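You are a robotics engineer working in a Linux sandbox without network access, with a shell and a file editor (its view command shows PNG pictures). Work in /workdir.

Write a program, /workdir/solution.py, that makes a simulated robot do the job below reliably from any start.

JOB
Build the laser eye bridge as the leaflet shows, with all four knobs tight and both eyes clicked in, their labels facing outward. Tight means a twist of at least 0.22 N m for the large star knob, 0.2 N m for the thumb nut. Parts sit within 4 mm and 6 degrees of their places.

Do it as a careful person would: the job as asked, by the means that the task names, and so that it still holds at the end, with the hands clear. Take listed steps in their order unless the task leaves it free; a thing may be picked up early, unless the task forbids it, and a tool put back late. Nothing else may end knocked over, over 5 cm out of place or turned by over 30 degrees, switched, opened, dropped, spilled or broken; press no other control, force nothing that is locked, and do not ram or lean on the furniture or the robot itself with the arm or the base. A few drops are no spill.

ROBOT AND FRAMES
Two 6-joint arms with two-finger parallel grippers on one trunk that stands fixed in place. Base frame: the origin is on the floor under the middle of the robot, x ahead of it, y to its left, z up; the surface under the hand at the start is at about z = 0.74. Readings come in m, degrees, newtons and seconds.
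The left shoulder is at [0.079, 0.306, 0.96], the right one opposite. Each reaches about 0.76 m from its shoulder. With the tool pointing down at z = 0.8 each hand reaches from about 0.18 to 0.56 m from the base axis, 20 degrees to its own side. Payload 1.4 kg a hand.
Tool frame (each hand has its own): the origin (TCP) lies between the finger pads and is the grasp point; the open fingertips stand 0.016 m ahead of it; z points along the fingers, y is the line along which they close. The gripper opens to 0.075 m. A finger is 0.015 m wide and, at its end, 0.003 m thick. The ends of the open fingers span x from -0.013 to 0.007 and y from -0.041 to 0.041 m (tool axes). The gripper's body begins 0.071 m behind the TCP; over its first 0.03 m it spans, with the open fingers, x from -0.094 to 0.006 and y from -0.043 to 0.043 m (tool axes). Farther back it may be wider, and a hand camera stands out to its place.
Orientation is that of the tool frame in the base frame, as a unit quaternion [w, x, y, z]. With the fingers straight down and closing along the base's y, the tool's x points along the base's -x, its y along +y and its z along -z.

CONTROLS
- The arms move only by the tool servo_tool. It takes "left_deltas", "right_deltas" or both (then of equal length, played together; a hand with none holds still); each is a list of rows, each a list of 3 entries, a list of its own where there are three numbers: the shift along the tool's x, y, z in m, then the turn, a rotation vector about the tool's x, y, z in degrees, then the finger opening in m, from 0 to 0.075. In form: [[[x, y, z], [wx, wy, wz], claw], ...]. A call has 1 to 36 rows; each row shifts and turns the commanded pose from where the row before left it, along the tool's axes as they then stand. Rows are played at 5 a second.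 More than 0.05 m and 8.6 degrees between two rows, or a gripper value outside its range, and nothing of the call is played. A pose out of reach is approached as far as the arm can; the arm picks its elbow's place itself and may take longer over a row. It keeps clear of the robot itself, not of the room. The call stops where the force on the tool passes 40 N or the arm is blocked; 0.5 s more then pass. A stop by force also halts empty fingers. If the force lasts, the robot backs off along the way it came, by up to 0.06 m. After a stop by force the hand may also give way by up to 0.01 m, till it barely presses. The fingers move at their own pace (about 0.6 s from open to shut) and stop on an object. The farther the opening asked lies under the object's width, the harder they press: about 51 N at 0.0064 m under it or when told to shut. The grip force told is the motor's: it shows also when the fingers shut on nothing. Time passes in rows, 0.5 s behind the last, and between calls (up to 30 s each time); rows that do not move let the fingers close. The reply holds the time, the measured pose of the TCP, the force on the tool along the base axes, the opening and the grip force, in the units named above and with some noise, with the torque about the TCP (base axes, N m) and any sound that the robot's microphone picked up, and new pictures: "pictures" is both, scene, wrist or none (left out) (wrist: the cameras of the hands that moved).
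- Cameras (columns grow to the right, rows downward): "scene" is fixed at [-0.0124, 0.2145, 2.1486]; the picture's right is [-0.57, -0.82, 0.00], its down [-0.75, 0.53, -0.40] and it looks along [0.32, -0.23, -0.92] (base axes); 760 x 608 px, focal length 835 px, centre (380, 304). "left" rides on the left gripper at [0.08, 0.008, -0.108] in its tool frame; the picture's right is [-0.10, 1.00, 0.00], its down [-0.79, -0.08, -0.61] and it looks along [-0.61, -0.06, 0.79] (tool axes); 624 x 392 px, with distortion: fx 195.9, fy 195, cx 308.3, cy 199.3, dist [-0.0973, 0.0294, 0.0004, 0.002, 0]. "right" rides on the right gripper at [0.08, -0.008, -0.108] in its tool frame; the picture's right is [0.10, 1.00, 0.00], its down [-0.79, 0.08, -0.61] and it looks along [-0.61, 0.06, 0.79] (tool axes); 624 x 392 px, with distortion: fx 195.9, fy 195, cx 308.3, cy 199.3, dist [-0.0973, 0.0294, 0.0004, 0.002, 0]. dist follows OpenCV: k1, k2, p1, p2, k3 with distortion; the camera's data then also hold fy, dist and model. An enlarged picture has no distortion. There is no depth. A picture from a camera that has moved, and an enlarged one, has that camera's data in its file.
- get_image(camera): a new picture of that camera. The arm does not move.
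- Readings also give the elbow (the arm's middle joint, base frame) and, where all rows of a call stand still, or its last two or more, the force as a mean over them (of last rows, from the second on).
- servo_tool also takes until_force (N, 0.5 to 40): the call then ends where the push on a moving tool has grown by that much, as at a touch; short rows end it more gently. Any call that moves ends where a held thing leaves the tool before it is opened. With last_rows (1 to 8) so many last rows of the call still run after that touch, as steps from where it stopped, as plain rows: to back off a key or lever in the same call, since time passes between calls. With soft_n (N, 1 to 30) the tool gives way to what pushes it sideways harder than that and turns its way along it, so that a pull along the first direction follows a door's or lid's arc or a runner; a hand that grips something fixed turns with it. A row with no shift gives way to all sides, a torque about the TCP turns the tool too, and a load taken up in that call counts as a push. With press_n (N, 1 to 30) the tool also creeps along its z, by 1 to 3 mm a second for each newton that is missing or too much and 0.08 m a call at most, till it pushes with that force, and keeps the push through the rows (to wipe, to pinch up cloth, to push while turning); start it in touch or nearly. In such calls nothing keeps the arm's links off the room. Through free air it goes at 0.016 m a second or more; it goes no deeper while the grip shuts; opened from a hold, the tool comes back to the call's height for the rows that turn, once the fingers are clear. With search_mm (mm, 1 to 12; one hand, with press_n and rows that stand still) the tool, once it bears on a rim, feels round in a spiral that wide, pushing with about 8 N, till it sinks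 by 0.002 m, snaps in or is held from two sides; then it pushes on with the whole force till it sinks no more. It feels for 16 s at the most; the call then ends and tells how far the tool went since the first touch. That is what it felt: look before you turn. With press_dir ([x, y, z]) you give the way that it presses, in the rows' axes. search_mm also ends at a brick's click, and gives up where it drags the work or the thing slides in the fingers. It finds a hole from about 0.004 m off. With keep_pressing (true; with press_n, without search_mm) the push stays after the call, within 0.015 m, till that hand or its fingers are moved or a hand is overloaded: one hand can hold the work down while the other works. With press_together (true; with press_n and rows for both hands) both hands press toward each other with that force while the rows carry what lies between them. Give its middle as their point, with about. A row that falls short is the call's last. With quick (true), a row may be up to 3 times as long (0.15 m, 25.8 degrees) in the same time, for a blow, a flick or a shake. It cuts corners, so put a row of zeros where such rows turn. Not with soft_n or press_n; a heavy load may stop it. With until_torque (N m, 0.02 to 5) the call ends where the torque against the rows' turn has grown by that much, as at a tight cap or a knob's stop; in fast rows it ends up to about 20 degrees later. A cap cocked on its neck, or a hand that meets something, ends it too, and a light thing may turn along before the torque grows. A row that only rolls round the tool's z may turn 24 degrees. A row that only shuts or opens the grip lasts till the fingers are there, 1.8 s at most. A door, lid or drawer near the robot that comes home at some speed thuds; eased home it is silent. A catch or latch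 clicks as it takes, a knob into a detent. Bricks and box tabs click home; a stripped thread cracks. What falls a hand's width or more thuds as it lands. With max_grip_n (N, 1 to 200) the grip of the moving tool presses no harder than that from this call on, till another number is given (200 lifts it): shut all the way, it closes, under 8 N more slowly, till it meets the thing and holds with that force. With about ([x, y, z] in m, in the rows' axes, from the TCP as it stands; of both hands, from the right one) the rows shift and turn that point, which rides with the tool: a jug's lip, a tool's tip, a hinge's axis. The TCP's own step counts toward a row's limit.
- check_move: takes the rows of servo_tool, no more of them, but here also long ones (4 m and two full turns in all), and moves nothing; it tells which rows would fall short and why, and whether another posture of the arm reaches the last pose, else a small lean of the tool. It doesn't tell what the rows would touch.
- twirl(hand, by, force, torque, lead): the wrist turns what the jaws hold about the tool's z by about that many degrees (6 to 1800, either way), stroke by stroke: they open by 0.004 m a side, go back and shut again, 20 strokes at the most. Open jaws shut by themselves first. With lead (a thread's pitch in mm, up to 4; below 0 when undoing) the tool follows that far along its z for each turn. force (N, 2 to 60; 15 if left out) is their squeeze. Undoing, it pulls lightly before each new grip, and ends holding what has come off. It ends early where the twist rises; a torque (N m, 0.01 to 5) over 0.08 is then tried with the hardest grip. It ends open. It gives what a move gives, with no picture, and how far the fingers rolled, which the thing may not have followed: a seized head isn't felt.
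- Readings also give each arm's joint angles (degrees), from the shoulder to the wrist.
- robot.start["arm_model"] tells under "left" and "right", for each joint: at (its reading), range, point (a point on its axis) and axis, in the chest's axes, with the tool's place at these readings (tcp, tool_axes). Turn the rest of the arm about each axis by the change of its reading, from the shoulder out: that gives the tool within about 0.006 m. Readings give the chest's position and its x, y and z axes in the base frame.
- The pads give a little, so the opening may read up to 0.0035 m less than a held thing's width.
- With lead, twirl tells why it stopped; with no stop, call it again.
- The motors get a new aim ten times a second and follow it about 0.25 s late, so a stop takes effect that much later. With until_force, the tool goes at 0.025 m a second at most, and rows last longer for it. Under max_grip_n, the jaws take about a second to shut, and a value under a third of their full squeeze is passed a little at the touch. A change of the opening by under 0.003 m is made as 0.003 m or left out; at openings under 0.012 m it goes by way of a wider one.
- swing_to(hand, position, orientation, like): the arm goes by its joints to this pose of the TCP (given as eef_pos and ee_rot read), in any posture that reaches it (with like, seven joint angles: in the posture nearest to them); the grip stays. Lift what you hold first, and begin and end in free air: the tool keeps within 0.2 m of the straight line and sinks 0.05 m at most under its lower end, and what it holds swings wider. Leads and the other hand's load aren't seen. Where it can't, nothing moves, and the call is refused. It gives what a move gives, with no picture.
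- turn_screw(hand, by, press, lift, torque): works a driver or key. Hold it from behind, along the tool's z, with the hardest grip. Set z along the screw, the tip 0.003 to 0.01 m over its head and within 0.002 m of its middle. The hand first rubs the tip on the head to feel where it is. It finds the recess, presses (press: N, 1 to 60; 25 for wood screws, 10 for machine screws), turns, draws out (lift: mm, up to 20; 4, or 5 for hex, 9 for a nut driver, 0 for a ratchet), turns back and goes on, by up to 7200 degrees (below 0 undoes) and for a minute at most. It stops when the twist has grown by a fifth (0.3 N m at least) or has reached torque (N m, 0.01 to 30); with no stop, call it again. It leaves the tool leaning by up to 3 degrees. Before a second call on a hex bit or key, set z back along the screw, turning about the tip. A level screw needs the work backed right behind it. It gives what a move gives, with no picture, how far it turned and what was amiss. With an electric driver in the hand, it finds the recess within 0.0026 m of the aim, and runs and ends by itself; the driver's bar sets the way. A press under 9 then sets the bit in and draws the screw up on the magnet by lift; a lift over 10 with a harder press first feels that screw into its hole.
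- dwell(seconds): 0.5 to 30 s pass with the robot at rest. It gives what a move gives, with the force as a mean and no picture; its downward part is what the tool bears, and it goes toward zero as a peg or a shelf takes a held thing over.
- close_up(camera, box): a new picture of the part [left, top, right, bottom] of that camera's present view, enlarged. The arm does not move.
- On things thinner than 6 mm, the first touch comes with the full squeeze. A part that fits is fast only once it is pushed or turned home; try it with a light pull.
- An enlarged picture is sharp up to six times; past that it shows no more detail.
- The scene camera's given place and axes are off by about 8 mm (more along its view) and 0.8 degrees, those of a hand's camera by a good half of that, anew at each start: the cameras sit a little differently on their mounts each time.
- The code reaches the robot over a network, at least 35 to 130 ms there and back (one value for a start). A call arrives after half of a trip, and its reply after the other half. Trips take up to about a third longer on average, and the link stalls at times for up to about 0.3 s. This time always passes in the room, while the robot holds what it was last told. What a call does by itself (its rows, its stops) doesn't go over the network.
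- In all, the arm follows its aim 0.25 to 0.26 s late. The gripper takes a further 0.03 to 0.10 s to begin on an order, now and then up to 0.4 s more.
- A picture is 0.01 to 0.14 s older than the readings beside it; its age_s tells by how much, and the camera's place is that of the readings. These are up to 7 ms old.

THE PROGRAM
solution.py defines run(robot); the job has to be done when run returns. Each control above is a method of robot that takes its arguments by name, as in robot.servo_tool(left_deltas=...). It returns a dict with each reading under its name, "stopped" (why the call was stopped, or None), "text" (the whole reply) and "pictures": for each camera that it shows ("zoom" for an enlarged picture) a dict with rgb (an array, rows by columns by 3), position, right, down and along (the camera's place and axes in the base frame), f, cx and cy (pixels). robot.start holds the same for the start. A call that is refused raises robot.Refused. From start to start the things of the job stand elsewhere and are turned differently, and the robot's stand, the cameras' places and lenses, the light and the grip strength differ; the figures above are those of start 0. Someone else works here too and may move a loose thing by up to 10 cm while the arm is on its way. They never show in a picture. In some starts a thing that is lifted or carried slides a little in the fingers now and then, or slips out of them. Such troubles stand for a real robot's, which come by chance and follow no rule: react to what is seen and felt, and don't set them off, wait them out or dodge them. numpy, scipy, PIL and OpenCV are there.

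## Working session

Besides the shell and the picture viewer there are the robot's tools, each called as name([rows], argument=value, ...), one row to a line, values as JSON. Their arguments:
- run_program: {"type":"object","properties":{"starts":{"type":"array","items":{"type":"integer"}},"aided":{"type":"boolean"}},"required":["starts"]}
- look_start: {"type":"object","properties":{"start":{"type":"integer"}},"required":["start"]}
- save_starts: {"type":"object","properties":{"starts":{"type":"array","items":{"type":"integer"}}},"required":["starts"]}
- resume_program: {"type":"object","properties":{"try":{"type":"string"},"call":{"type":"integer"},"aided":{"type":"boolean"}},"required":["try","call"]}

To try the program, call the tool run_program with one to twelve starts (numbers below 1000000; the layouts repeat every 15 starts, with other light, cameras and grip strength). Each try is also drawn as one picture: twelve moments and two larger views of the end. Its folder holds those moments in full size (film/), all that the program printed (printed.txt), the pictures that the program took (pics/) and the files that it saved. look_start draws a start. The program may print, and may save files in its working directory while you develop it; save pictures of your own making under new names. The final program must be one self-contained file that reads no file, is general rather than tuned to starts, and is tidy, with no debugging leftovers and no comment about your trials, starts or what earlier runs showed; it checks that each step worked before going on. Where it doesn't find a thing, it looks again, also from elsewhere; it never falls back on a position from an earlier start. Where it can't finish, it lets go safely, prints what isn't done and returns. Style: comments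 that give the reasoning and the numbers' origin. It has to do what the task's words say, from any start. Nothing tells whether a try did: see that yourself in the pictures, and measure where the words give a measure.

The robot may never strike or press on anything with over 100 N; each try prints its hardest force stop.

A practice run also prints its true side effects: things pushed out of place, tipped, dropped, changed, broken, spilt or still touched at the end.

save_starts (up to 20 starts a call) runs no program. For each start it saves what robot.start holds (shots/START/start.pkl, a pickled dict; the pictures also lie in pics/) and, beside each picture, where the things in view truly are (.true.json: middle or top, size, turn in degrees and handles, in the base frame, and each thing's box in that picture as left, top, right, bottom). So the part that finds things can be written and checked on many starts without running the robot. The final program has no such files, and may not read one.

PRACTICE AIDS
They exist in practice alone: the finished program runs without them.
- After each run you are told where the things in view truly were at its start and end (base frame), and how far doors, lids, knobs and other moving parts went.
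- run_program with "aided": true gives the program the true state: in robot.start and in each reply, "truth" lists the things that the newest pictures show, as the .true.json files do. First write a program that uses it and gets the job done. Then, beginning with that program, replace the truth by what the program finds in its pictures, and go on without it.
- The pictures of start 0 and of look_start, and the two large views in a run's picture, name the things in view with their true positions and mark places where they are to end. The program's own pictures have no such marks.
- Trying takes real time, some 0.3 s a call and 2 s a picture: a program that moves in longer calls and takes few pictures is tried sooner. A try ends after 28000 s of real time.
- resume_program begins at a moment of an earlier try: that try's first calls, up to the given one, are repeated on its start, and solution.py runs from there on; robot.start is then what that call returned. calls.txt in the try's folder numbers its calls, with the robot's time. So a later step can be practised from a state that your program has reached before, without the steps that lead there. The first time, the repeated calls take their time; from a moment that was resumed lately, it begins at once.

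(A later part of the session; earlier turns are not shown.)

```bash
cd /workdir && cat src/40_arm.py; cat dev/ed.py dev/mk.sh dev/t46.py dev/t47.py
```

```text
# ----------------------------------------------------------------------------------------------
# An arm: its calibration, its camera, and motion that allows for soft, sticky joints
# ----------------------------------------------------------------------------------------------

OPEN, MOST_ROWS = 0.075, 36             # the robot's limits
# From pushing on the table and from the lag of the readings behind the command.
STIFFNESS = np.array([80., 80., 80., 10., 10., 10.])                    # N m a radian
FRICTION = np.array([0.22, 0.7, 0.45, 0.35, 0.4, 0.3]) * DEG            # how far a command leads a moving joint
SCATTER = np.array([0.08, 0.12, 0.2, 0.15, 0.12, 0.12]) * DEG           # how far off a nudged joint stops
MOST_SAG = np.array([1, 2, 2, 2.5, 2.5, 1.5]) * DEG                     # a greater lag means that the hand is held up
ASTRAY = 8 * DEG                                                        # a greater lag means that rows were left out
TEAMS = np.array(list(itertools.product((0, 1), repeat=6)))[1:]         # all choices of joints
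# The unknowns of a calibration: name, usual values, and how much they may differ from these.
ERRORS = (("zero", np.zeros(6), np.array([1, 1, 1, 3, 3, 2]) * DEG),
          ("root", np.zeros(6), spread([10, 10, 5], 0.7)),
          ("mount", np.zeros(6), spread(6, 0.4)),
          ("play", np.array([0.15, 0.04, 0.01, 0.01, 0.04, 0.04]) * DEG, np.array([3, 2, 1, 1, 2, 2]) * DEG / 100),
          ("droop", np.array([0, 0.15, 0, 0.2, 0.25, 0]) * DEG, np.array([0.001, 2, 2, 2, 1.5, 0.001]) * DEG / 10))


class Calibration:
    """Where an arm and its camera truly are, given its readings.

    Besides an offset of each joint, the whole arm seems shifted and tilted at its root. Seen against
    the base, that error fades as the arm stretches, as if no joint gave more than 8 degrees to it.
    """

    def __init__(self, shoulder, camera, x):
        self.x, self.shoulder = x, frame(p=shoulder)
        self.zero, self.root, mount, self.play, self.droop = (usual + part * size for (_, usual, size), part
                                                              in zip(ERRORS, x.reshape(-1, 6)))
        self.mount = camera @ pose_of(mount)

    def angles(self, links):
        q = links + self.zero
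        q = q + self.droop * gravity_load(q)
        tip, J = levers(q)
        error = np.concatenate([self.root[:3] + np.cross(self.root[3:], tip), self.root[3:] + 0 * tip], -1)
        more = np.linalg.solve(J @ np.swapaxes(J, -1, -2) + 2e-4 * np.eye(6), J @ error[..., None])[..., 0]
        return q + more / np.maximum(np.abs(more).max(-1, keepdims=True) / (8 * DEG), 1)

    def tool(self, links):
        return self.shoulder @ chain(self.angles(links))[3]

    def links(self, T, rounds=4):
        """The inverse of `tool`. Each round leaves about a tenth of the error."""
        angles = joints_for(inverse(self.shoulder) @ T)
        links, reached = angles - self.zero, angles[..., 2] > ELBOW_STRAIGHT + DEG
        for _ in range(rounds):
            links[reached] += angles[reached] - self.angles(links[reached])
        return links


class Arm:
    """`links` are the joint readings less the gears' play; all paths are given in these."""

    def __init__(self, robot, name):
        self.robot, self.name, self.side = robot, name, 1 if name == "left" else -1
        model = robot.start["arm_model"][name]
        self.shoulder = np.array([*model["point"][0][:2], robot.start["chest position"][2] + model["point"][1][2]])
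        self.q = self.from_degrees(model["at"])
        self.camera = inverse(self.read_pose(self.q)) @ given_pose(robot.start["pictures"][name])
        self.calibrate(np.zeros(6 * len(ERRORS)))
        self.centres, self.radii, self.opens = hand_balls(self.side)
        self.slack = np.zeros(6)            # where each gear stands in its play, -1 to 1
        self.sag = np.zeros(6)              # the lead that each joint needs beyond friction and known load
        self.sent, self.aim = self.q.copy(), self.q.copy()       # the command, and the links it is to give
        self.band = FRICTION + self.true.play
        self.width = robot.start[name + "_width"]
        self.opening = min(self.width, OPEN)
        self.reply, self.lens = robot.start, View(robot.start["pictures"][name], name, np.eye(4))
        self.held, self.in_hand, self.heard = None, None, ""
        self.home = self.true.links(shift(0.24, 0.53 * self.side, 0.99) @ pointing(45 * DEG * self.side, 10 * DEG))

    def calibrate(self, x):
        self.true = Calibration(self.shoulder, self.camera, x)

    def from_degrees(self, readings):
        """The seven readings (one of them a dummy) as the angles of `chain`; the left arm is mirrored."""
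        signs = np.array([-self.side, 1, 1, 1, -self.side, -self.side])
        return (np.array(readings, float)[[0, 1, 3, 4, 5, 6]] - [0, 0, 0, 0, 90, 0]) * signs * DEG

    def angles_in(self, reply):
        return self.from_degrees(reply[self.name + "_joint angles"])

    def read_pose(self, q):
        return frame(p=self.shoulder) @ chain(q)[3]

    @property
    def links(self):
        return self.q - self.true.play * self.slack

    @property
    def tool(self):
        return self.true.tool(self.links)

    @property
    def camera_pose(self):
        return self.tool @ self.true.mount

    @property
    def twist(self):
        """The torque that resists a clockwise turn about the upright."""
        return self.reply[self.name + "_moment"][2]

    @property
    def load(self):
        """Points on the held thing, in the tool frame."""
        return place(self.in_hand, self.held.kind.balls) if self.held else None

    def sees(self, tools, points, width):
        """For each tool pose: which points its camera shows, well inside the picture and past the fingers."""
        local = (points - tools[:, None, :3, 3]) @ tools[:, :3, :3]
        x, y, z = np.moveaxis(place(inverse(self.true.mount), local), -1, 0)
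        hidden = hand_shape(width).hides(local.reshape(-1, 3), self.true.mount[:3, 3]).reshape(x.shape)
        return (np.abs(x) < 1.3 * z) & (np.abs(y) < 0.9 * z) & ~hidden

    def balls(self, links, width, load=None):
        """Centres and radii of balls that fill hand and forearm, and the points of a load in the tool frame."""
        elbow, end, wrist, tool = chain(self.true.angles(links))
        width = np.broadcast_to(width, links.shape[:-1])
        hand = self.centres + self.opens[:, None] * width[..., None, None] * Y
        if load is not None:
            hand = np.concatenate([hand, np.broadcast_to(load, hand.shape[:-2] + load.shape)], -2)
        hand = hand @ np.swapaxes(tool[..., :3, :3], -1, -2) + tool[..., None, :3, 3]
        motor = wrist[..., :3, 3] - 0.065 * wrist[..., :3, 0]
        arm = np.stack([motor] + [end + (elbow - end) * t for t in np.linspace(0, 1, 6)], -2)
        radii = np.r_[np.full(7, 0.042), self.radii, np.zeros(0 if load is None else len(load))]
        return self.shoulder + np.concatenate([arm, hand], -2), radii

    def all_balls(self):
        """The whole arm as it stands."""
        centres, radii = self.balls(self.links, self.width)
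        upper = np.linspace(centres[6], self.shoulder - 0.06 * UP, 8)
        return np.vstack([centres, upper]), np.r_[radii, np.full(8, 0.06)]

    # -- readings ------------------------------------------------------------------------------

    @staticmethod
    def refine(q, pose, T, sigma):
        """Joint readings are rounded to 0.1 degrees; a pose read with them is finer."""
        J = jacobian(pose, q) / sigma[:, None]
        return q + np.linalg.solve(J.T @ J + np.eye(6) / (0.04 * DEG) ** 2, J.T @ (difference(T, pose(q)) / sigma))

    def take(self, reply, passed=()):
        """Takes in the readings of a reply. `passed` are the readings expected on the way there."""
        self.reply, before = reply, self.q
        w, *xyz = reply[self.name + "_ee_rot"]
        T = frame(Rotation.from_quat([*xyz, w]).as_matrix(), reply[self.name + "_eef_pos"])
        self.q = self.refine(self.angles_in(reply), self.read_pose, T, spread(0.1, 0.05))
        self.width = reply[self.name + "_width"]
        self.heard += str(reply.get("heard") or "")
        moved = np.where(np.abs(self.q - before) > 0.04 * DEG, self.q - before, 0)
        self.slack = np.clip(self.slack + moved / np.maximum(self.true.play, 1e-4), -1, 1)
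        for q in passed:
            self.slack = np.where(np.abs(self.q - q) > 0.6 * DEG, np.sign(self.q - q), self.slack)

    def view(self, picture):
        self.q = self.refine(self.q, lambda q: self.read_pose(q) @ self.camera, given_pose(picture), spread(0.1, 0.01))
        view = View(picture, self.name, self.camera_pose)
        view.paint(view.mask, hand_shape(self.width), self.tool, 0.5 * MM)
        return view

    # -- motion --------------------------------------------------------------------------------

    def swing(self, q):
        """A move by the joints. Afterwards the commanded pose, which no reading tells, is known."""
        T = self.read_pose(q)
        x, y, z, w = Rotation.from_matrix(T[:3, :3]).as_quat()
        self.take(self.robot.swing_to(hand=self.name, position=T[:3, 3].tolist(), orientation=[w, x, y, z]), [self.q])
        self.sent, self.aim = q.copy(), self.links

    def take_stock(self):
        """In free air, a lead of the command that friction cannot explain has to be sag."""
        self.aim = self.links
        lead = self.sent - self.aim - self.bearing(self.aim)
        self.sag = np.clip(np.clip(self.sag, lead - 1.5 * self.band, lead + 1.5 * self.band), -MOST_SAG, MOST_SAG)

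    def lead_for(self, links, force, point):
        """How far the command has to lead the links for a point of the tool to exert a force."""
        return jacobian(lambda q: chain(q + self.true.zero)[3] @ frame(p=point), links)[:3].T @ force / STIFFNESS

    def bearing(self, links):
        """The lead that bears the weight of what the hand holds."""
        if not self.held:
            return np.zeros(6)
        return self.lead_for(links, self.held.kind.weight * UP, place(self.in_hand, self.held.kind.middle))

    @staticmethod
    def rows_to(start, end, opening):
        """Rows that lead the command from one set of joint angles to another, each just under the robot's limit."""
        for count in itertools.count(1):
            poses = chain(np.linspace(start, end, count + 1))[3]
            steps = vector_of(inverse(poses[:-1]) @ poses[1:])
            if length(steps[:, :3]).max() < 0.049 and length(steps[:, 3:]).max() < 8.5 * DEG:
                return [[step[:3].tolist(), (step[3:] / DEG).tolist(), float(opening)] for step in steps]

    def still_rows(self, count):
        return [[[0, 0, 0], [0, 0, 0], float(self.opening)]] * count

    def follow(self, path, free=True, rest=1, push=0., **options):
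        """Drives the links along a path, a row for each entry, and tells why it was stopped, if it was.

        The command of a moving joint is at the front edge of its dead band, that of a resting joint
        in the middle, where the robot's own rounding of the pose does not stir it. `push` is a further
        lead. A path that is not `free` may touch things, so its lag tells nothing about the joints.
        """
        path = np.reshape(path, (-1, 6))
        before, passed = self.links, np.vstack([self.aim, path[:-1]])
        ways = np.sign(path - passed) * (np.abs(path - passed) > 0.003 * DEG)
        rows, commands = [], []
        for links, way, more in zip(path, ways, np.broadcast_to(push, path.shape)):
            command = links + self.band * way + self.bearing(links) + self.sag + more
            rows += self.rows_to(self.sent, command, self.opening)
            commands += list(np.linspace(self.sent, command, len(rows) - len(commands) + 1)[1:])
            self.sent, self.aim = command, links
        rows += self.still_rows(rest)
        for end in range(MOST_ROWS, len(rows) + MOST_ROWS, MOST_ROWS):
            try:
                reply = self.robot.servo_tool(**{self.name + "_deltas": rows[end - MOST_ROWS:end]}, **options)
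            except self.robot.Refused as refusal:
                reply = {**self.robot.dwell(seconds=0.5), "stopped": str(refusal)}
            # Rows are steps: after a call that has ended early, the next ones would lead somewhere else.
            astray = end < len(commands) and np.abs(self.angles_in(reply) - commands[end - 1]).max() > ASTRAY
            if reply["stopped"] or astray:
                self.take(reply)
                self.sent, self.aim = self.q.copy(), self.links
                self.swing(self.q)
                return reply["stopped"] or "it has left its path"
        self.take(reply, passed + self.true.play * self.slack)
        if free:
            short = length((self.true.tool(self.aim) - self.tool)[:3, 3])       # in free air, 12 mm at most
            if np.abs(self.aim - self.links).max() > ASTRAY or short > 0.022:
                self.sag = np.zeros(6)
                self.swing(self.q)
                return "it fell short of its aim"
            self.learn(ways[-1], self.links - before)
        return None

    def learn(self, way, moved):
        """Corrects the leads: where a joint has moved, the command is at the edge of its dead band."""
        lag = self.aim - self.links
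        stirred = (way == 0) * np.sign(moved) * (np.abs(moved) > 0.1 * DEG)
        surprise = lag * np.abs(way) + (lag * np.abs(stirred) - self.band * stirred)
        self.sag = self.sag + surprise * np.where(np.abs(moved) > 0.04 * DEG, 0.3, 0.8)
        self.band = np.clip(self.band + 0.08 * surprise * (way + stirred), 0.4 * FRICTION, 2 * FRICTION)
        self.take_stock()

    @staticmethod
    def paced(corners, pace=1.):
        """A path through joint-space corners, 35 mm or 7 degrees a row, that eases in and out."""
        fine = np.vstack([np.linspace(a, b, 8, endpoint=False) for a, b in zip(corners, corners[1:])] + [corners[-1]])
        poses = chain(fine)[3]
        steps = vector_of(inverse(poses[:-1]) @ poses[1:])
        effort = np.max([length(steps[:, :3]) / 0.035, length(steps[:, 3:]) / (7 * DEG),
                         np.abs(np.diff(fine, axis=0)).max(1) / (7 * DEG)], 0) / pace
        clock = np.r_[0, np.cumsum(effort + 1e-9)]
        count = int(np.ceil(clock[-1] + 1.5))
        rising, falling = 0.5 * np.arange(1, count + 1), 0.12 * 3. ** np.minimum(np.arange(count), 3)[::-1]
        speeds = np.minimum(np.minimum(rising, falling), 1)
        marks = np.cumsum(speeds) / speeds.sum() * clock[-1]
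        return np.stack([np.interp(marks, clock, joint) for joint in fine.T], 1)

    def straight(self, T, pace=0.3):
        """The path on which the tool goes straight to T."""
        start = self.true.tool(self.aim)
        way = difference(T, start)
        share = np.linspace(0, 1, 2 + int(length(way[:3]) / 0.006 + length(way[3:]) / (3 * DEG)))[:, None]
        poses = frame(p=share * way[:3]) @ about(start[:3, 3], pose_of(share * np.r_[0, 0, 0, way[3:]])) @ start
        links = self.true.links(poses[1:])
        if room(links).min() < -3.5 * DEG:
            raise Mishap("a pose is out of reach")
        return self.paced(np.vstack([self.aim, links]), pace)

    def drive(self, path, **options):
        stopped = self.follow(path, **options)
        if stopped:
            raise Mishap("the %s hand did not get there (%s)" % (self.name, stopped))

    def line(self, T, pace=0.3, **options):
        self.drive(self.straight(T, pace), **options)

    def settle(self, goal, tolerance, point=np.eye(4), rounds=10):
        """Nudges `point`, a frame on the tool, till it is within `tolerance` of goal.

        Every joint that moves may stop a little off, so as few as will do are used.
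        """
        for _ in range(rounds):
            error = difference(goal, self.tool @ point) / tolerance
            if np.abs(error).max() < 1:
                return True
            J = jacobian(lambda links: self.true.tool(links) @ point, self.links) / tolerance[:, None]
            parts = J * TEAMS[:, None]
            across = np.swapaxes(parts, 1, 2)
            steps = np.linalg.solve(across @ parts + np.eye(6) / (3 * DEG) ** 2, across @ error[:, None])[..., 0]
            expected = (error - steps @ J.T) ** 2 + TEAMS @ (J * SCATTER).T ** 2
            self.nudge(steps[(expected ** 2).sum(1).argmin()])
        return np.abs(difference(goal, self.tool @ point) / tolerance).max() < 1

    def nudge(self, step, shares=(1,), **options):
        self.aim = self.links
        self.drive(self.aim + np.outer(shares, step), **options)

    def bear_down(self, tools, force, **options):
        """Leads the tool through poses while the fingers push; tells why it was stopped, if it was."""
        path = self.true.links(np.array(tools))
        push = [self.lead_for(links, -force * UP, PINCH) for links in path]
        return self.follow(path, free=False, rest=2, push=push, **options)

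    def dip(self, point):
        """The turn of the shoulder that lowers a frame on the tool, for each metre."""
        return np.array([0, -1 / jacobian(lambda links: self.true.tool(links) @ point, self.links)[2, 1], 0, 0, 0, 0])

    def relax(self):
        """Takes the command back to where the links are, so that the hand pushes on nothing."""
        self.nudge(np.zeros(6), [0], free=False)

    def grip(self, opening):
        self.opening = opening
        self.take(self.robot.servo_tool(**{self.name + "_deltas": self.still_rows(2)}))


def sub(f,a,b,n=1):
    f='/workdir/'+(f if '/' in f else __import__('glob').glob('/workdir/src/%s*'%f)[0][9:])
    s=open(f).read(); assert s.count(a)>=1,(f,a); assert n==0 or s.count(a)==1,('many',f,a); open(f,'w').write(s.replace(a,b))
def between(f,a,b,new):
    f='/workdir/'+(f if '/' in f else __import__('glob').glob('/workdir/src/%s*'%f)[0][9:])
    s=open(f).read(); i=s.index(a); j=s.index(b,i+1) if b else len(s); open(f,'w').write(s[:i]+new+s[j:])
#!/bin/bash
# usage: [UPTO=n] mk.sh dev/rX.py [checkpoint file]; builds /workdir/solution.py from src + dev hooks
cd /workdir; cat src/*.py dev/hooks.py dev/log.py "$1" > solution.py; echo "UPTO=${UPTO:-14}" >> solution.py
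[ -n "$2" ] && echo "STATE='$(base64 -w0 $2)'" >> solution.py
python -c "import solution"
exec(open('/workdir/dev/C.py').read())
run='042_start67';j=load(run,620);b=j.bench
print([(t.kind.name,ps(t.T)) for t in b.things if t.kind in(LEAFLET,RACK)])
v=pic(run,672);v.T=b.scene.camera_pose;v.camera='scene'
for arm in b.arms:
    arm.q=arm.home;c,r=arm.all_balls();v.paint_balls(v.mask,c,r+.01)
table=TableMap(v,v.mask);known=np.zeros_like(v.mask)
for t in b.things: v.paint(known,t.kind.shape,t.T,4*MM if t.kind in PARTS else 7*MM)
for blob in table.blobs(known): print(blob.colour,blob.points.mean(0),len(blob.points)*4,[k.name for k in j.survey.suspects(blob,[STAR_KNOB])])
im=v.image.copy();im[known>0]=im[known>0]*.6+[100,0,100];im=draw(v,[(t.kind.shape,t.T) for t in b.things],im=im.astype(np.uint8))
cv2.imwrite('v.png',cv2.resize(im[60:420,330:760],None,fx=2.5,fy=2.5)[:,:,::-1])
exec(open('/workdir/dev/C.py').read())
ims=[]
for d in sorted(glob.glob('/workdir/runs/042*')):
    run=os.path.basename(d)
    ck=int(sorted(glob.glob(rdir(run)+'/ck*.bin'))[0][-8:-4]);j=load(run,ck);b=j.bench
    old=b.all_of(LEAFLET)
    b.things=b.all_of(BASE)
    N=sorted(int(os.path.basename(f).split('_')[0]) for f in glob.glob(rdir(run)+'/pics/*_scene.png'))
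    n=[n for n in N if n>50][0]
    v=pic(run,n);v.T=b.scene.camera_pose;v.camera='scene'
    for arm in b.arms:
        arm.q=arm.home;c,r=arm.all_balls();v.paint_balls(v.mask,c,r+.01)
    table=TableMap(v,v.mask);known=np.zeros_like(v.mask)
    for t in b.things: v.paint(known,t.kind.shape,t.T,4*MM if t.kind in PARTS else 7*MM)
    sg=spread([15,15,2],[.4,.4,10])
    for blob in table.blobs(known):
        if j.survey.suspects(blob,[LEAFLET]):
            P=j.survey.leaflet_poses(blob)
            f=locate(LEAFLET.shape,P,[v],.14,sg,b.around(blob.points.mean(0),.4))
            g=locate(LEAFLET.shape,about(f.T[:3,3],turn(2,np.arange(-10,11)*DEG))@f.T,[v],.06,sg,b.around(blob.points.mean(0),.4))
            print(run,'area %.3f'%(len(blob.points)*4e-6),(P[0,:2,3]/MM).round(),'%.2f'%f.quality,ps(f.T),j.survey.plausible(LEAFLET,f,v,table),'again %.2f'%g.quality,ps(g.T))
    print('   old',ps(old[0].T))
```

```bash
cd /workdir && cat dev/hooks.py dev/log.py dev/r4.py dev/r5.py dev/r6.py dev/C.py; cat dev/mis.sh dev/seg.sh; ls runs | tail -12; ls runs/042_start66 | head; ls keep/*|head -20
```

```text
# ---- dev hooks ----
import pickle,time,os,sys,traceback
np.set_printoptions(suppress=True,precision=2,linewidth=200)
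class Dev: n=0;calls=0;t0=time.time();bench=None;simt=0;save=True
def log(*a): print('[%d c%d %.0fs]'%(Dev.simt,Dev.calls,time.time()-Dev.t0),*a,flush=True,file=LOG)
LOG=open('log.txt','a') if os.path.exists('solution.py') and os.getcwd()!='/workdir' else sys.stdout
def oops(): traceback.print_exc(file=LOG);LOG.flush();sys.stdout.write(traceback.format_exc().splitlines()[-1]+'\n')
def ps(T): return '(%s | %s)'%(' '.join('%.1f'%v for v in T[:3,3]/MM),' '.join('%.1f'%v for v in Rotation.from_matrix(T[:3,:3]).as_euler('ZYX')/DEG))
def ds(d): return '[%s | %s]'%(' '.join('%.2f'%v for v in d[:3]/MM),' '.join('%.2f'%v for v in d[3:]/DEG))
def snap(view,items,label,others=()):
    Dev.n+=1
    im=view.image.clip(0,255).astype(np.uint8).copy()
    for k,(sh,T) in enumerate(items):
        for p in outline(sh,T,view,others,6).pixels: cv2.circle(im,tuple(np.round(p*16).astype(int).tolist()),14,((255,255,0),(0,255,255),(255,0,255))[k%3],-1,cv2.LINE_AA,4)
    if view.camera!='scene': im=im[::-1,::-1].copy()
    cv2.putText(im,'%d c%d %s'%(Dev.n,Dev.calls,label),(3,14),0,0.5,(255,255,255),1,cv2.LINE_AA)
    cv2.imwrite('d%04d.jpg'%Dev.n,im[:,:,::-1],[1,88]);return Dev.n
class Spy:
    def __init__(s,robot): s.r=robot;s.start=robot.start;s.Refused=robot.Refused
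    def __getattr__(s,n):
        f=getattr(s.__dict__['r'],n)
        def g(**k):
            Dev.calls+=1;r=f(**k);Dev.simt=r.get('time_s',Dev.simt)
            if r.get('stopped'): log('STOPPED',n,r['stopped'])
            for l in r.get('text','').split('\n'):
                if 'sound' in l or 'heard' in l: log('SOUND',l)
            return r
        return g
def wrap(owner,name):
    def deco(g):
        f=getattr(owner,name) if not isinstance(owner,dict) else owner[name]
        h=lambda *a,**k:g(f,*a,**k)
        if isinstance(owner,dict): owner[name]=h
        else: setattr(owner,name,h)
    return deco
NAMES={id(v.shape):v.name for v in list(globals().values()) if isinstance(v,Kind)}
import io,base64,zlib
KINDS={v.name:v for v in list(globals().values()) if isinstance(v,Kind)}
class Pk(pickle.Pickler):
    def persistent_id(s,o):
        if isinstance(o,Kind): return ('k',o.name)
        if isinstance(o,Spy): return ('r',0)
        if isinstance(o,np.ndarray) and o.size>20000: return ('z',o.shape,str(o.dtype))
        if isinstance(o,dict) and 'time_s' in o: return ('n',0)
        if isinstance(o,type) and o.__name__ in globals() and globals()[o.__name__] is o and o.__module__ not in('collections','scipy.spatial._qhull'): return ('c',o.__name__)
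class Un(pickle.Unpickler):
    def persistent_load(s,p):
        return {'k':lambda:KINDS[p[1]],'r':lambda:Dev.spy,'s':lambda:KINDS[p[1]].shape,'z':lambda:np.zeros(p[1],p[2]),'n':lambda:None,'c':lambda:globals()[p[1]]}[p[0]]()
def checkpoint(job,label=''):
    f=io.BytesIO();Pk(f).dump((job.bench,[(s.thing,s.done,s.home) for s in job.seats],Dev.calls,Dev.n,Dev.simt));open('ck%04d.bin'%Dev.calls,'wb').write(zlib.compress(f.getvalue()));log('=== checkpoint',Dev.calls,label)
def restore(robot,b64):
    Dev.spy=Spy(robot);bench,th,Dev.calls,Dev.n,Dev.simt=Un(io.BytesIO(zlib.decompress(base64.b64decode(b64)))).load()
    job=Job.__new__(Job);job.bench=bench;job.survey=Survey(bench);job.hands=[c for c in globals().values() if isinstance(c,type) and issubclass(c,Handling)][-1](bench);job.seats=leaflet_steps()
    for s,t in zip(job.seats,th):
        if isinstance(t,tuple): s.thing,s.done,s.home=(*t,None)[:3];continue
        s.thing=t;s.done=t is not None
        if t is not None and s.kind is not SPACER: t.T[:3,3]=(bench.all_of(BASE)[0].T@s.local)[:3,3]
        elif t is not None: t.T=bench.all_of(BASE)[0].T@s.local
    for t in bench.things: t.__dict__.setdefault('sure',not(t.loose and t.kind.markings))
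    bench.__dict__.setdefault('lost',[]);job.fumbles=0
    for a in bench.arms: a.heard='';a.reply=robot.start;a.calibrate(a.true.x)
    return job
STATE=None

import copy as _copy
def dump(n,views,**k):
    V=[]
    for v in views:
        w=_copy.copy(v);w.image=w.mask=w.grains=None;V.append((w,cv2.imencode('.jpg',v.image.astype(np.uint8),[1,97,cv2.IMWRITE_JPEG_SAMPLING_FACTOR,cv2.IMWRITE_JPEG_SAMPLING_FACTOR_444])[1].tobytes(),cv2.imencode('.png',v.mask)[1].tobytes()))
    class P2(Pk):
        def persistent_id(s,o):
            if isinstance(o,Shape) and id(o) in NAMES: return ('s',NAMES[id(o)])
            return None if isinstance(o,np.ndarray) else Pk.persistent_id(s,o)
    P2(open('f%04d.bin'%n,'wb')).dump(dict(views=V,**k))
Dev.v=1
@wrap(globals(),'steady_fit')
def _(f,shape,T,views,sigma,**k):
    r=f(shape,T,views,sigma,**k)
    if Dev.v>1:
        n=[snap(v,[(shape,r.T)],'%s %.2f'%(NAMES.get(id(shape),'seat'),r.quality),k.get('others',())) for v in views]
        dump(n[0],views,shape=shape,T=T,sigma=sigma,k=k,r=r.T)
        log('    fit',NAMES.get(id(shape),'seat'),'q %.2f n %d'%(r.quality,r.support),ds(difference(r.T,T)),'pic',n[0])
    return r
@wrap(Arm,'settle')
def _(f,self,goal,tol,point=np.eye(4),**k):
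    c=Dev.calls;e=difference(goal,self.tool@point);r=f(self,goal,tol,point,**k);log('   settle',ds(e),'->',ds(difference(goal,self.tool@point)),r,Dev.calls-c);return r
@wrap(Arm,'line')
def _(f,self,T,*a,**k):
    r=f(self,T,*a,**k);log('   line',k.get('free',''),'err',ds(difference(T,self.tool)),'F',self.reply[self.name+'_contact_force'],'sag',self.sag/DEG);return r
@wrap(Arm,'grip')
def _(f,self,o,**k):
    T=self.tool;f(self,o,**k)
    if Dev.v>1: log('   grip %.1f -> %.1f'%(o/MM,self.width/MM),self.reply[self.name+'_finger_force'],'moved',ds(difference(self.tool,T)))
@wrap(Bench,'go')
def _(f,self,arm,goal,*a,**k):
    t=Dev.simt;f(self,arm,goal,*a,**k)
    if Dev.v>1: log('  go',arm.name,(goal/DEG).round(),'err',(arm.links-goal)/DEG,'%.0fs'%(Dev.simt-t))
@wrap(Handling,'pick')
def _(f,self,th,c):
    log('PICK',th.kind.name,th.middle/MM,c.arm.name,'cost %.1f tilt %.0f open %.0f'%(c.cost,np.arccos(-c.tool[2,2])/DEG,c.opening/MM),'pinch',place(inverse(th.T)@c.tool,PINCH)/MM);T=th.T
    r=f(self,th,c);log('  picked',r,'moved',ds(difference(th.T,T)),'in hand pinch',place(inverse(c.arm.in_hand),PINCH)/MM if r else '');return r
@wrap(Handling,'put_down')
def _(f,self,arm,T):
    th=arm.held;log('PUT',th.kind.name,ps(T));f(self,arm,T);log('  put',th in self.bench.things,ds(difference(th.T,T)))
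@wrap(Joining,'measure')
def _(f,self,arm,seat,copy,*a):
    h=f(self,arm,seat,copy,*a);m=frame(p=seat.marks.mean(0));log('  measure: part-home',ds(difference(arm.tool@arm.in_hand@m,h@m)),'depth %.1f'%(seat.depth/MM),'seat-nominal',ds(difference(h@m,self.bench.all_of(BASE)[0].T@seat.local@copy@m)));return h
@wrap(Joining,'gauge')
def _(f,self,arm,seat):
    r=f(self,arm,seat);log('  gauge',seat.kind.name,r and '%.1f'%(r/MM),ds(difference(seat.thing.T,seat.home)));return r
@wrap(Handling,'sight')
def _(f,self,cam,th,*a):
    T=th.T;r=f(self,cam,th,*a);d=difference(th.T,T)
    if not r or length(d[:3])>6*MM or length(d[3:])>6*DEG: log('  SIGHT',th.kind.name,bool(r),ds(d),'pic',snap(r,[(th.kind.shape,th.T)],'sight') if r else 0)
    return r
@wrap(Handling,'set_aside')
def _(f,self,arm):
    log('ASIDE',arm.held.kind.name);f(self,arm)
@wrap(Fastening,'press_home')
def _(f,self,seat):
    log('PRESS');f(self,seat);arm=max(self.bench.arms,key=lambda a:length(a.links-a.home));T=seat.thing.T
    self.votes(seat.thing,T,self.bench.look(arm,place(T,EYE.corners),.02));self.gauge(arm,seat);seat.thing.T=T
_feel=Joining.feel
def _(arm,seat,home):
    T=arm.tool;_feel(arm,seat,home);log('  feel',ds(difference(arm.tool@arm.in_hand,T@arm.in_hand)))
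Joining.feel=staticmethod(_)
_away=Joining.comes_away
def _(arm):
    T=arm.tool;r=_away(arm);log('  AWAY',r,ds(difference(arm.tool,T)));return r
Joining.comes_away=staticmethod(_)
@wrap(Handling,'votes')
def _(f,self,th,T,view):
    r=f(self,th,T,view)
    if th.kind.markings:
        n=snap(view,[(th.kind.shape,T)],'votes %s'%r);c=[]
        for pose in T@th.kind.flips:
            for m in th.kind.markings:
                P=place(pose,m.points);ok=(view.shows(P)&(unit(view.T[:3,3]-P)@pose[:3,:3]@m.normal>.3)).all(0)
                if ok.mean()>.3: a,b=np.log(view.sample(view.project(P[:,ok])[0]).mean(1)+5);c.append('%.2f/%.2f'%((a-b)@m.tint,m.least))
        log('  votes',th.kind.name,r,*c,'pic',n)
    return r
@wrap(Survey,'scan')
def _(f,self,cam,*a,**k):
    old=list(self.bench.things);f(self,cam,*a,**k);new=self.bench.things
    log('  scan',cam.name,*['-%s %s'%(t.kind.name,(t.middle/MM).round()) for t in old if t not in new],*['+%s %s up%s'%(t.kind.name,(t.middle/MM).round(),t.T[2,:3].round(1)) for t in new if t not in old])
@wrap(Arm,'bear_down')
def _(f,self,tools,force,*a,**k):
    r=f(self,tools,force,*a,**k);log('   bear %.1f'%np.max(force),'err',ds(difference(self.tool,tools[-1])),'F',self.reply[self.name+'_contact_force'],'tw',self.twist,'w %.1f'%(self.width/MM),r or '');return r
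@wrap(Fastening,'wrench')
def _(f,self,th):
    r=f(self,th);log('SCREW',th.kind.name,r[0].name,'tilt %.0f stroke %.0f'%(np.arccos(-r[1][2,2])/DEG,r[2]/DEG));return r
def truth(arm):
    if 'truth' not in Dev.spy.start or not arm.held: return ''
    r=Dev.spy.get_image(camera=arm.name);c=place(arm.tool@arm.in_hand,arm.held.kind.middle)
    t=min(r.get('truth',[]),key=lambda t:length(np.array(t.get('centre',[0,0,0]))-c),default=None)
    return t and 'TRUE %s %s yaw %s tilt %s'%(t['name'],t['centre'],t.get('yaw'),t.get('tilt'))
@wrap(Job,'advance')
def _(f,self,seat):
    checkpoint(self,seat.kind.name+(' held' if self.holder() else ''));return f(self,seat)
_print=print
def print(*a,**k):
    if 'file' in k: _print(*a,**k)
    else: log('PRINT',*a)
def begin(robot):
    if STATE: return restore(robot,STATE)
    Dev.spy=Spy(robot);job=Job(Dev.spy);job.get_ready()
    for t in sorted(job.bench.things,key=lambda t:t.kind.name): log(t.kind.name,t.middle/MM,ps(t.T))
    return job
@wrap(Arm,'take')
def _(f,self,reply,*a):
    f(self,reply,*a)
    extra=[k for k in reply if not k.startswith(('left','right','chest','stop')) and k not in('time_s','stopped','text','pictures','truth')]
    if 'out of reach' in reply.get('text',''): log('  OOR',[l[:200] for l in reply['text'].splitlines() if 'out of reach' in l],self.links/DEG)
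    if extra: log('  EXTRA',{k:str(reply[k])[:150] for k in extra})
def run(robot):
    job=None
    try:
        job=begin(robot);Dev.v=2
        for seat in job.seats[:UPTO]:
            if seat.done: continue
            if seat is job.seats[1]: job.persist(job.bring_forward,12)
            if not job.persist(lambda:job.advance(seat),24): break
    except Exception: oops()
    if job:
        checkpoint(job,'end');sys.stdout.write('done %d\n'%sum(s.done for s in job.seats))
        try: job.persist(job.stand_clear,12)
        except Exception: oops()
def run(robot):
    _print(robot.start['stopped'],robot.start['text'][:330],'...',robot.start['text'][-420:])
def run(robot):
    job=begin(robot);Dev.v=2
    try:
        seat=next(s for s in job.seats if not s.done)
        job.persist(lambda:job.advance(seat) or (seat.thing and not seat.thing.loose),8)
    except Exception: oops()
    checkpoint(job,'end')
exec(open('/workdir/dev/S.py').read())
_ps=ps
import os;os.chdir('/workdir')
exec(open('/workdir/dev/hooks.py').read())
class F2(Fake): Refused=Exception
def rdir(run): return glob.glob('/workdir/runs/%s*'%run)[0]
def load(run,ck): return restore(F2(0),base64.b64encode(open('%s/ck%04d.bin'%(rdir(run),ck),'rb').read()))
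def fitdump(run,n):
    d=Un(io.BytesIO(open('%s/f%04d.bin'%(rdir(run),n),'rb').read())).load();V=[]
    for v,png,mask in d['views']:
        v.image=cv2.imdecode(np.frombuffer(png,np.uint8),1).astype(np.float32);v.mask=cv2.imdecode(np.frombuffer(mask,np.uint8),0);v.grains={};b=cv2.blur(v.image,(2,3))[::3];v.noise=np.median(length(b[:,2::3]-b[:,:-2:3]));V.append(v)
    d['views']=V;return d
def show(ims,c=3,name='v.png'):
    I=[cv2.resize(i,(624,392),interpolation=cv2.INTER_AREA) for i in ims]
    while len(I)%c: I.append(0*I[0])
    cv2.imwrite('/workdir/'+name,np.vstack([np.hstack(I[i:i+c]) for i in range(0,len(I),c)])[:,:,::-1])
def flip(v,im): return im if v.camera=='scene' else im[::-1,::-1]
#!/bin/bash
# mishaps per run
for d in /workdir/runs/$1*; do echo "== ${d##*/} $(tail -1 $d/printed.txt)"; grep -E "PRINT|STOPPED|EXTRA|SIGHT|ASIDE|picked False|scan [a-z]+ [-+]|Error|GiveUp" $d/log.txt | grep -v "torque grew\|raise \|EXTRA {.stops\|picked False" | sed -E 's/^\[([0-9]+) (c[0-9]+) [0-9]+s\] +/\2 /; s/PRINT Step not done, as //; s/; trying again.//; s/; the commanded.*//; s/ +/ /g; s/in hand pinch//' | awk -v from=${2:-75} '{c=substr($1,2)+0; if(c>0&&c<from)next; k=$0; sub(/^c[0-9]+ /,"",k); if(k==p){n++}else{if(p!="")print l (n>1?" x" n:""); l=substr($0,1,150);p=k;n=1}} END{print l (n>1?" x" n:"")}'; done
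#!/bin/bash
# seg.sh RUN_startS level from to
/workdir/dev/lg.sh $1 $2 | awk -v a=$3 -v b=$4 '{c=substr($2,2)+0; if(c>=a&&c<=b){$1="";print}}' | sed -E 's/ seat-nominal.*//' | cut -c1-${5:-150}
039_start62
039_start63
039_start64
040_start53
041_start53
042_start65
042_start66
042_start67
042_start68
042_start69
042_start70
043_start67
calls.txt
ck0107.bin
ck0111.bin
ck0115.bin
ck0136.bin
ck0143.bin
ck0155.bin
ck0165.bin
ck0176.bin
ck0204.bin
keep/042_66:
000_left.json
000_left.png
000_right.json
000_right.png
000_scene.json
000_scene.png
003_scene.json
003_scene.png
004_zoom.json
004_zoom.png
005_zoom.json
005_zoom.png
007_zoom.json
007_zoom.png
009_zoom.json
009_zoom.png
012_zoom.json
012_zoom.png
014_zoom.json
```

```bash
cd /workdir && cat src/60_plan.py
```

```text
# ----------------------------------------------------------------------------------------------
# Planning: which hand takes a thing how, and where it is set down on the way
# ----------------------------------------------------------------------------------------------

LIFT = 0.035                    # a hand comes down on a thing, and leaves with it, straight over this height
UP_AND_DOWN = shift(z=np.array([0, LIFT]))
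LEAD_IN = np.array([0., -8., 10.]) * MM         # where a part arrives, from its first touch with its seat
FIRST_TURN = 70 * DEG           # a knob is turned this far onto its thread before it is let go
REGRASP = 4.                    # the cost of setting a thing down and taking it anew
# Ways to close on a thing: cost, room between the jaws (mm), their skew about the upright, lean and
# swivel (degrees), and how far the hand stays short of its grip (mm). Jaws that are askew turn the
# thing or hold it by their edges; like a short grip, that is only good enough to fetch it nearer.
Closing = namedtuple("Closing", "cost spare skew lean swivel short", defaults=(0, 0, 0, 0))
CLOSINGS = sorted([Closing(0., 18), Closing(0.6, 9), Closing(3., 14, short=4)] + [
    Closing(cost, spare, sign * skew, sign * lean, sign * swivel, short) for sign in (-1, 1)
    for cost, spare, skew, lean, swivel, short in (
        (1.5, 20, 10, 0, 0, 0), (3., 30, 20, 0, 0, 0), (5., 45, 35, 0, 0, 0), (8., 60, 50, 0, 0, 0),
        (3., 14, 0, 10, 0, 0), (6., 16, 0, 20, 0, 0), (3., 14, 0, 0, 1.7, 4), (7., 14, 0, 0, 1.2, 7))])
ROUGH = 2.                      # closings that cost more than this do not take a part to its seat
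RELEASE = 12 * MM               # room between the jaws on letting go

Choice = namedtuple("Choice", "cost arm tool opening")


class Seat:
    """Where a part belongs, in millimetres from the base's origin.

    depth:    its way down from the first touch
    supports: the kinds by whose outlines the seat is measured
    marks:    the points of the part that touch first
    """

    def __init__(self, kind, where, depth, supports, marks=((0, 0, 0),)):
        self.kind, self.local, self.depth, self.supports = kind, frame(p=np.array(where) * MM), depth * MM, supports
        self.marks = np.array(marks) * MM
        self.screwed = kind in (STAR_KNOB, THUMB_NUT)
        # A hanger slides down the side of the bar, an eye down the hanger's web.
        self.guided = kind in (HANGER, EYE)
        # How well the part is lined up. The gaps are 1.5 mm a side at the least, counting the chamfers.
        twist = 0.3 if len(marks) > 1 else 20 if len(kind.copies) > 4 else 1.5
        self.tolerance = spread([0.6, 0.6, 1.5], [1.3, 1.3, twist])
        # How high it may stand when let go: a knob on its thread's start, an eye on its catch.
        self.proud = self.depth + 2 * MM if self.screwed else self.depth / 2 if kind is EYE else 2.5 * MM
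        self.thing, self.home, self.pinches, self.done = None, None, 0, False

    def poses(self, base):
        """The part's poses there that count as the same; a knob may start at any angle."""
        return base @ self.local @ (turns(36) if self.screwed else self.kind.copies)

    def motions(self, base):
        """How the part moves about there, in the world's axes."""
        motions = [shift(z=self.depth), frame(p=base[:3, :3] @ LEAD_IN + self.depth * UP), np.eye(4)]
        if self.screwed:
            motions += [about((base @ self.local)[:3, 3], turn(2, -FIRST_TURN * share)) for share in (0.5, 1)]
        return np.array(motions)


def leaflet_steps():
    """The seats in the leaflet's order."""
    post, spacer = SOCKET_FLOOR + POST_TOP, SOCKET_FLOOR + POST_BODY
    bar = spacer + SPACER_TOP
    top, hanger = bar + BAR_TOP, bar + BAR_TOP - TAB_BOTTOM
    frames = [POST, SPACER, BAR]
    sides = (1, -1)             # first the side away from the rack, so that no post stands in the other's way
    return [Seat(STRIP, (0, FRAME_Y, PLATE_TOP), FRAME_TOP - PLATE_TOP, [BASE], [(-55, 0, 0), (55, 0, 0)]),
            *(Seat(POST, (s * SOCKET_X, 0, SOCKET_FLOOR), SOCKET_TOP - SOCKET_FLOOR, [BASE]) for s in sides),
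            *(Seat(SPACER, (s * SOCKET_X, 0, spacer), post - spacer, [POST]) for s in sides),
            Seat(BAR, (0, 0, bar), post - bar, [POST, SPACER], [(s * SOCKET_X, 0, 0) for s in sides]),
            *(Seat(STAR_KNOB, (s * SOCKET_X, 0, top), post - top, frames) for s in sides),
            *(Seat(HANGER, (s * STUD_X, 0, hanger), BAR_STUD_TOP - BAR_TOP, frames, [(0, 0, TAB_BOTTOM)])
              for s in sides),
            *(Seat(THUMB_NUT, (s * STUD_X, 0, hanger + TAB_TOP), bar + BAR_STUD_TOP - hanger - TAB_TOP, frames)
              for s in sides),
            *(Seat(EYE, (s * STUD_X, POCKET_Y, hanger + POCKET_FLOOR), POCKET_TOP - POCKET_FLOOR, [HANGER])
              for s in sides)]


def strain(arm, tools, openings, motions, obstacles=None, fine=False, most_lean=68 * DEG):
    """How awkward each tool pose is, with the given motions round it; infinite where it cannot be done."""
    shape, tools = tools.shape[:-2], tools.reshape(-1, 4, 4)
    cost = np.full(len(tools), np.inf)
    live = np.flatnonzero(tools[:, 2, 2] < -np.cos(most_lean))
    live = live[room(arm.true.links(tools[live], 0)) > -8 * DEG]
    openings = np.broadcast_to(openings, shape).ravel()
    heights = tools[live, 2, :3] @ arm.centres.T + np.outer(tools[live, 2, 1] * openings[live], arm.opens) - arm.radii
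    live = live[heights.min(1) + tools[live, 2, 3] > TABLE + 0.5 * MM]
    links = arm.true.links(motions[:, None] @ tools[live], 1 if obstacles is None else 2)
    spare = room(links).min(0)
    live, links, spare = live[spare > 0], links[:, spare > 0], spare[spare > 0]
    openings = openings[live]
    # Best is an arm that is far from its limits, hardly leans its tool, and keeps its wrist straight.
    cost[live] = (1.5 * np.exp(-spare / (7 * DEG)) + 2 * (1 + tools[live, 2, 2])
                  + (links[0] / (90 * DEG)) ** 2 @ [0.3, 0.5, 0, 0, 0.6, 0.4])
    # The straighter the elbow, the more a millimetre's rounding of the command stirs the joints.
    bend = links[0, :, 2] - ELBOW_STRAIGHT
    cost[live] += (np.maximum(70 * DEG - bend, 0) / (12 * DEG if fine else 25 * DEG)) ** 2
    if obstacles is not None and len(live):
        gap = obstacles.gap(*arm.balls(links, openings)).min(0)
        cost[live] += np.where(gap > 0.5 * MM, 2.5 * np.exp(-np.abs(gap) / (3 * MM)), np.inf)
    return cost.reshape(shape)


class Plan:
    """The cheapest way to bring a thing to its seat.

    Each resting place gets the cost of the rest of the way from there. Places on the table are
    checked against their neighbours only once a way leads over them.
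    """

    def __init__(self, bench, thing, seat, extra=()):
        self.bench, self.thing, self.kind = bench, thing, thing.kind
        # The first obstacle is the table, which fingertips may come closer to than to anything else.
        self.obstacles = obstacles = Obstacles(bench.obstacles([thing]).rows[1:] + list(extra))
        base = bench.all_of(BASE)[0].T
        self.places, self.motions = [seat.poses(base)], [seat.motions(base)]      # the seat is place 0
        self.costs = np.array([[self.row(arm, 0, obstacles)] for arm in bench.arms])
        self.checked, self.togo, self.onward = {(0, 0), (1, 0)}, np.zeros(1), np.zeros((1, 2), int)
        self.fees, self.taken, self.spread_out = [0.], {}, False

    def row(self, arm, index, obstacles=None):
        tools = self.places[index][:, None] @ self.kind.grasps
        return strain(arm, tools, self.kind.widths + RELEASE, self.motions[index], obstacles, index == 0).min(0)

    def add_places(self):
        """Free patches of the table between robot and base, and all ways to lie steadily on them."""
        kind, obstacles, self.spread_out = self.kind, self.obstacles, True
        spots = np.array(list(itertools.product(np.arange(0.25, 0.48, 0.02), np.arange(-0.46, 0.47, 0.02), [TABLE])))
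        free = np.minimum(obstacles.distances(spots + 0.01 * UP).min(1), kind.radius + 0.07)
        free = free - 0.05 * np.abs(spots[:, 1])            # near the middle, both hands can reach
        for _ in range(7):
            spot = spots[free.argmax()]
            free[length(spots - spot) < 0.09] = -1
            for rest in kind.steady_rests:
                for heading in kind.headings(rest, 20 * DEG):
                    T = kind.resting(turn(2, heading) @ rest, spot)
                    if obstacles.gap(place(T, kind.balls), 0) > 0.018:
                        self.places.append(T @ kind.copies)
                        self.motions.append(UP_AND_DOWN)
                        self.fees.append(REGRASP + (rest is not kind.rests[0]))
        more = [[self.row(arm, index) for index in range(1, len(self.places))] for arm in self.bench.arms]
        self.costs = np.concatenate([self.costs, np.reshape(more, (2, -1, len(kind.grasps)))], 1)
        self.settle_costs()

    def settle_costs(self):
        """`togo`: the cost from each place to the seat; `onward`: by which arm and to which place."""
        count = len(self.places)
        self.togo = np.r_[0, np.full(count - 1, np.inf)]
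        for _ in range(3):
            ahead = self.costs + self.togo[:, None]
            ways = (self.costs + (ahead.min(1) + self.kind.costs)[:, None]).swapaxes(0, 1).reshape(count, -1)
            sides, grasps = np.divmod(ways.argmin(1), len(self.kind.grasps))
            self.togo = np.r_[0, ways.min(1)[1:]] + self.fees
            self.onward = np.c_[sides, ahead.argmin(1)[sides, grasps]]

    def confirmed(self, side, index):
        """Checks the way on from setting the thing down at a place. False if that has changed the costs."""
        stops = [(side, index)]
        while index and len(stops) < 9:
            side, after = self.onward[index]
            stops, index = stops + [(side, index), (side, after)], after
        new = set(stops) - self.checked
        for side, index in new:
            self.costs[side, index] = self.row(self.bench.arms[side], index, self.obstacles)
        self.checked |= new
        if new:
            self.settle_costs()
        return not new

    def takings(self, arm, closing):
        """For each grasp: the cost of taking the thing where it lies, the best tool pose and the opening."""
        kind, thing = self.kind, self.thing
        if (arm, closing) not in self.taken:
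            openings = np.minimum(kind.widths + closing.spare * MM, OPEN)
            tools = thing.T @ kind.copies[:, None] @ (kind.grasps @ about(PINCH, turn(1, closing.swivel * DEG)))
            twist = (closing.skew * UP + closing.lean * np.cross(UP, tools[..., :3, 1])) * DEG
            twist = frame(Rotation.from_rotvec(twist.reshape(-1, 3)).as_matrix()).reshape(tools.shape)
            tools = (shift(z=openings / 2 * np.sin(abs(closing.lean) * DEG))
                     @ about((tools @ frame(p=PINCH))[..., :3, 3], twist) @ tools @ shift(z=-closing.short * MM))
            cost = strain(arm, tools, openings, shift(z=np.array([0, LIFT / 2, LIFT])), self.obstacles)
            live = np.isfinite(cost)
            if (closing.skew or closing.lean) and live.any():
                balls = arm.balls(arm.true.links(tools[live]), np.broadcast_to(openings, live.shape)[live])
                cost[live] += np.where(Obstacles(kind.obstacles(thing.T)).gap(*balls) > 2.5 * MM, 0, np.inf)
            self.taken[arm, closing] = (cost.min(0) + closing.cost + kind.costs,
                                        tools[cost.argmin(0), np.arange(len(openings))], openings)
        return self.taken[arm, closing]

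    def ease(self):
        """The least cost of taking the thing at all."""
        least = np.inf
        for closing, arm in itertools.product(CLOSINGS, self.bench.arms):
            if closing.cost < least:
                least = min(least, self.takings(arm, closing)[0].min())
        return least

    def pick(self, to_table=False):
        """The best way to take the thing now. With `to_table` it is not to go to its seat yet."""
        best = Choice(np.inf, None, None, None)
        for closing, (side, arm) in itertools.product(CLOSINGS, enumerate(self.bench.arms)):
            rough = to_table or closing.cost > ROUGH
            while closing.cost + rough * REGRASP + self.costs[:, 0].min() < best.cost:
                costs, tools, openings = self.takings(arm, closing)
                total = costs + self.costs[side] + self.togo[:, None]
                total[0] += np.inf if rough else 0
                index, grasp = np.unravel_index(total.argmin(), total.shape)
                if total[index, grasp] >= best.cost:
                    break
                if self.confirmed(side, index):
                    best = Choice(total[index, grasp], arm, tools[grasp], openings[grasp])
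            if not self.spread_out and closing.cost > ROUGH:
                break
        if self.spread_out or best.cost < REGRASP + 3 or np.isinf(self.ease()):
            return best
        self.add_places()
        return self.pick(to_table)

    def put(self, arm, to_table=False):
        """The best place for the thing as it now sits in the hand: its index and the pose there, if any."""
        grasp, side = inverse(arm.in_hand), self.bench.arms.index(arm)

        def costs_at(index, obstacles=None):
            tools = self.places[index] @ grasp
            return strain(arm, tools, arm.width + RELEASE, self.motions[index], obstacles, index == 0)

        options = [costs_at(0, self.obstacles) + (np.inf if to_table else 0)]
        if not self.spread_out and options[0].min() > REGRASP + 3:
            self.add_places()
        options += [costs_at(index) for index in range(1, len(self.places))]
        exact = {0}
        while True:
            total = np.array([option.min() for option in options]) + self.togo
            index = total.argmin()
            if np.isinf(total[index]):
                return None, None
            if index not in exact:
                options[index] = costs_at(index, self.obstacles)
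                exact.add(index)
            elif self.confirmed(side, index):
                return index, self.places[index][options[index].argmin()]
```

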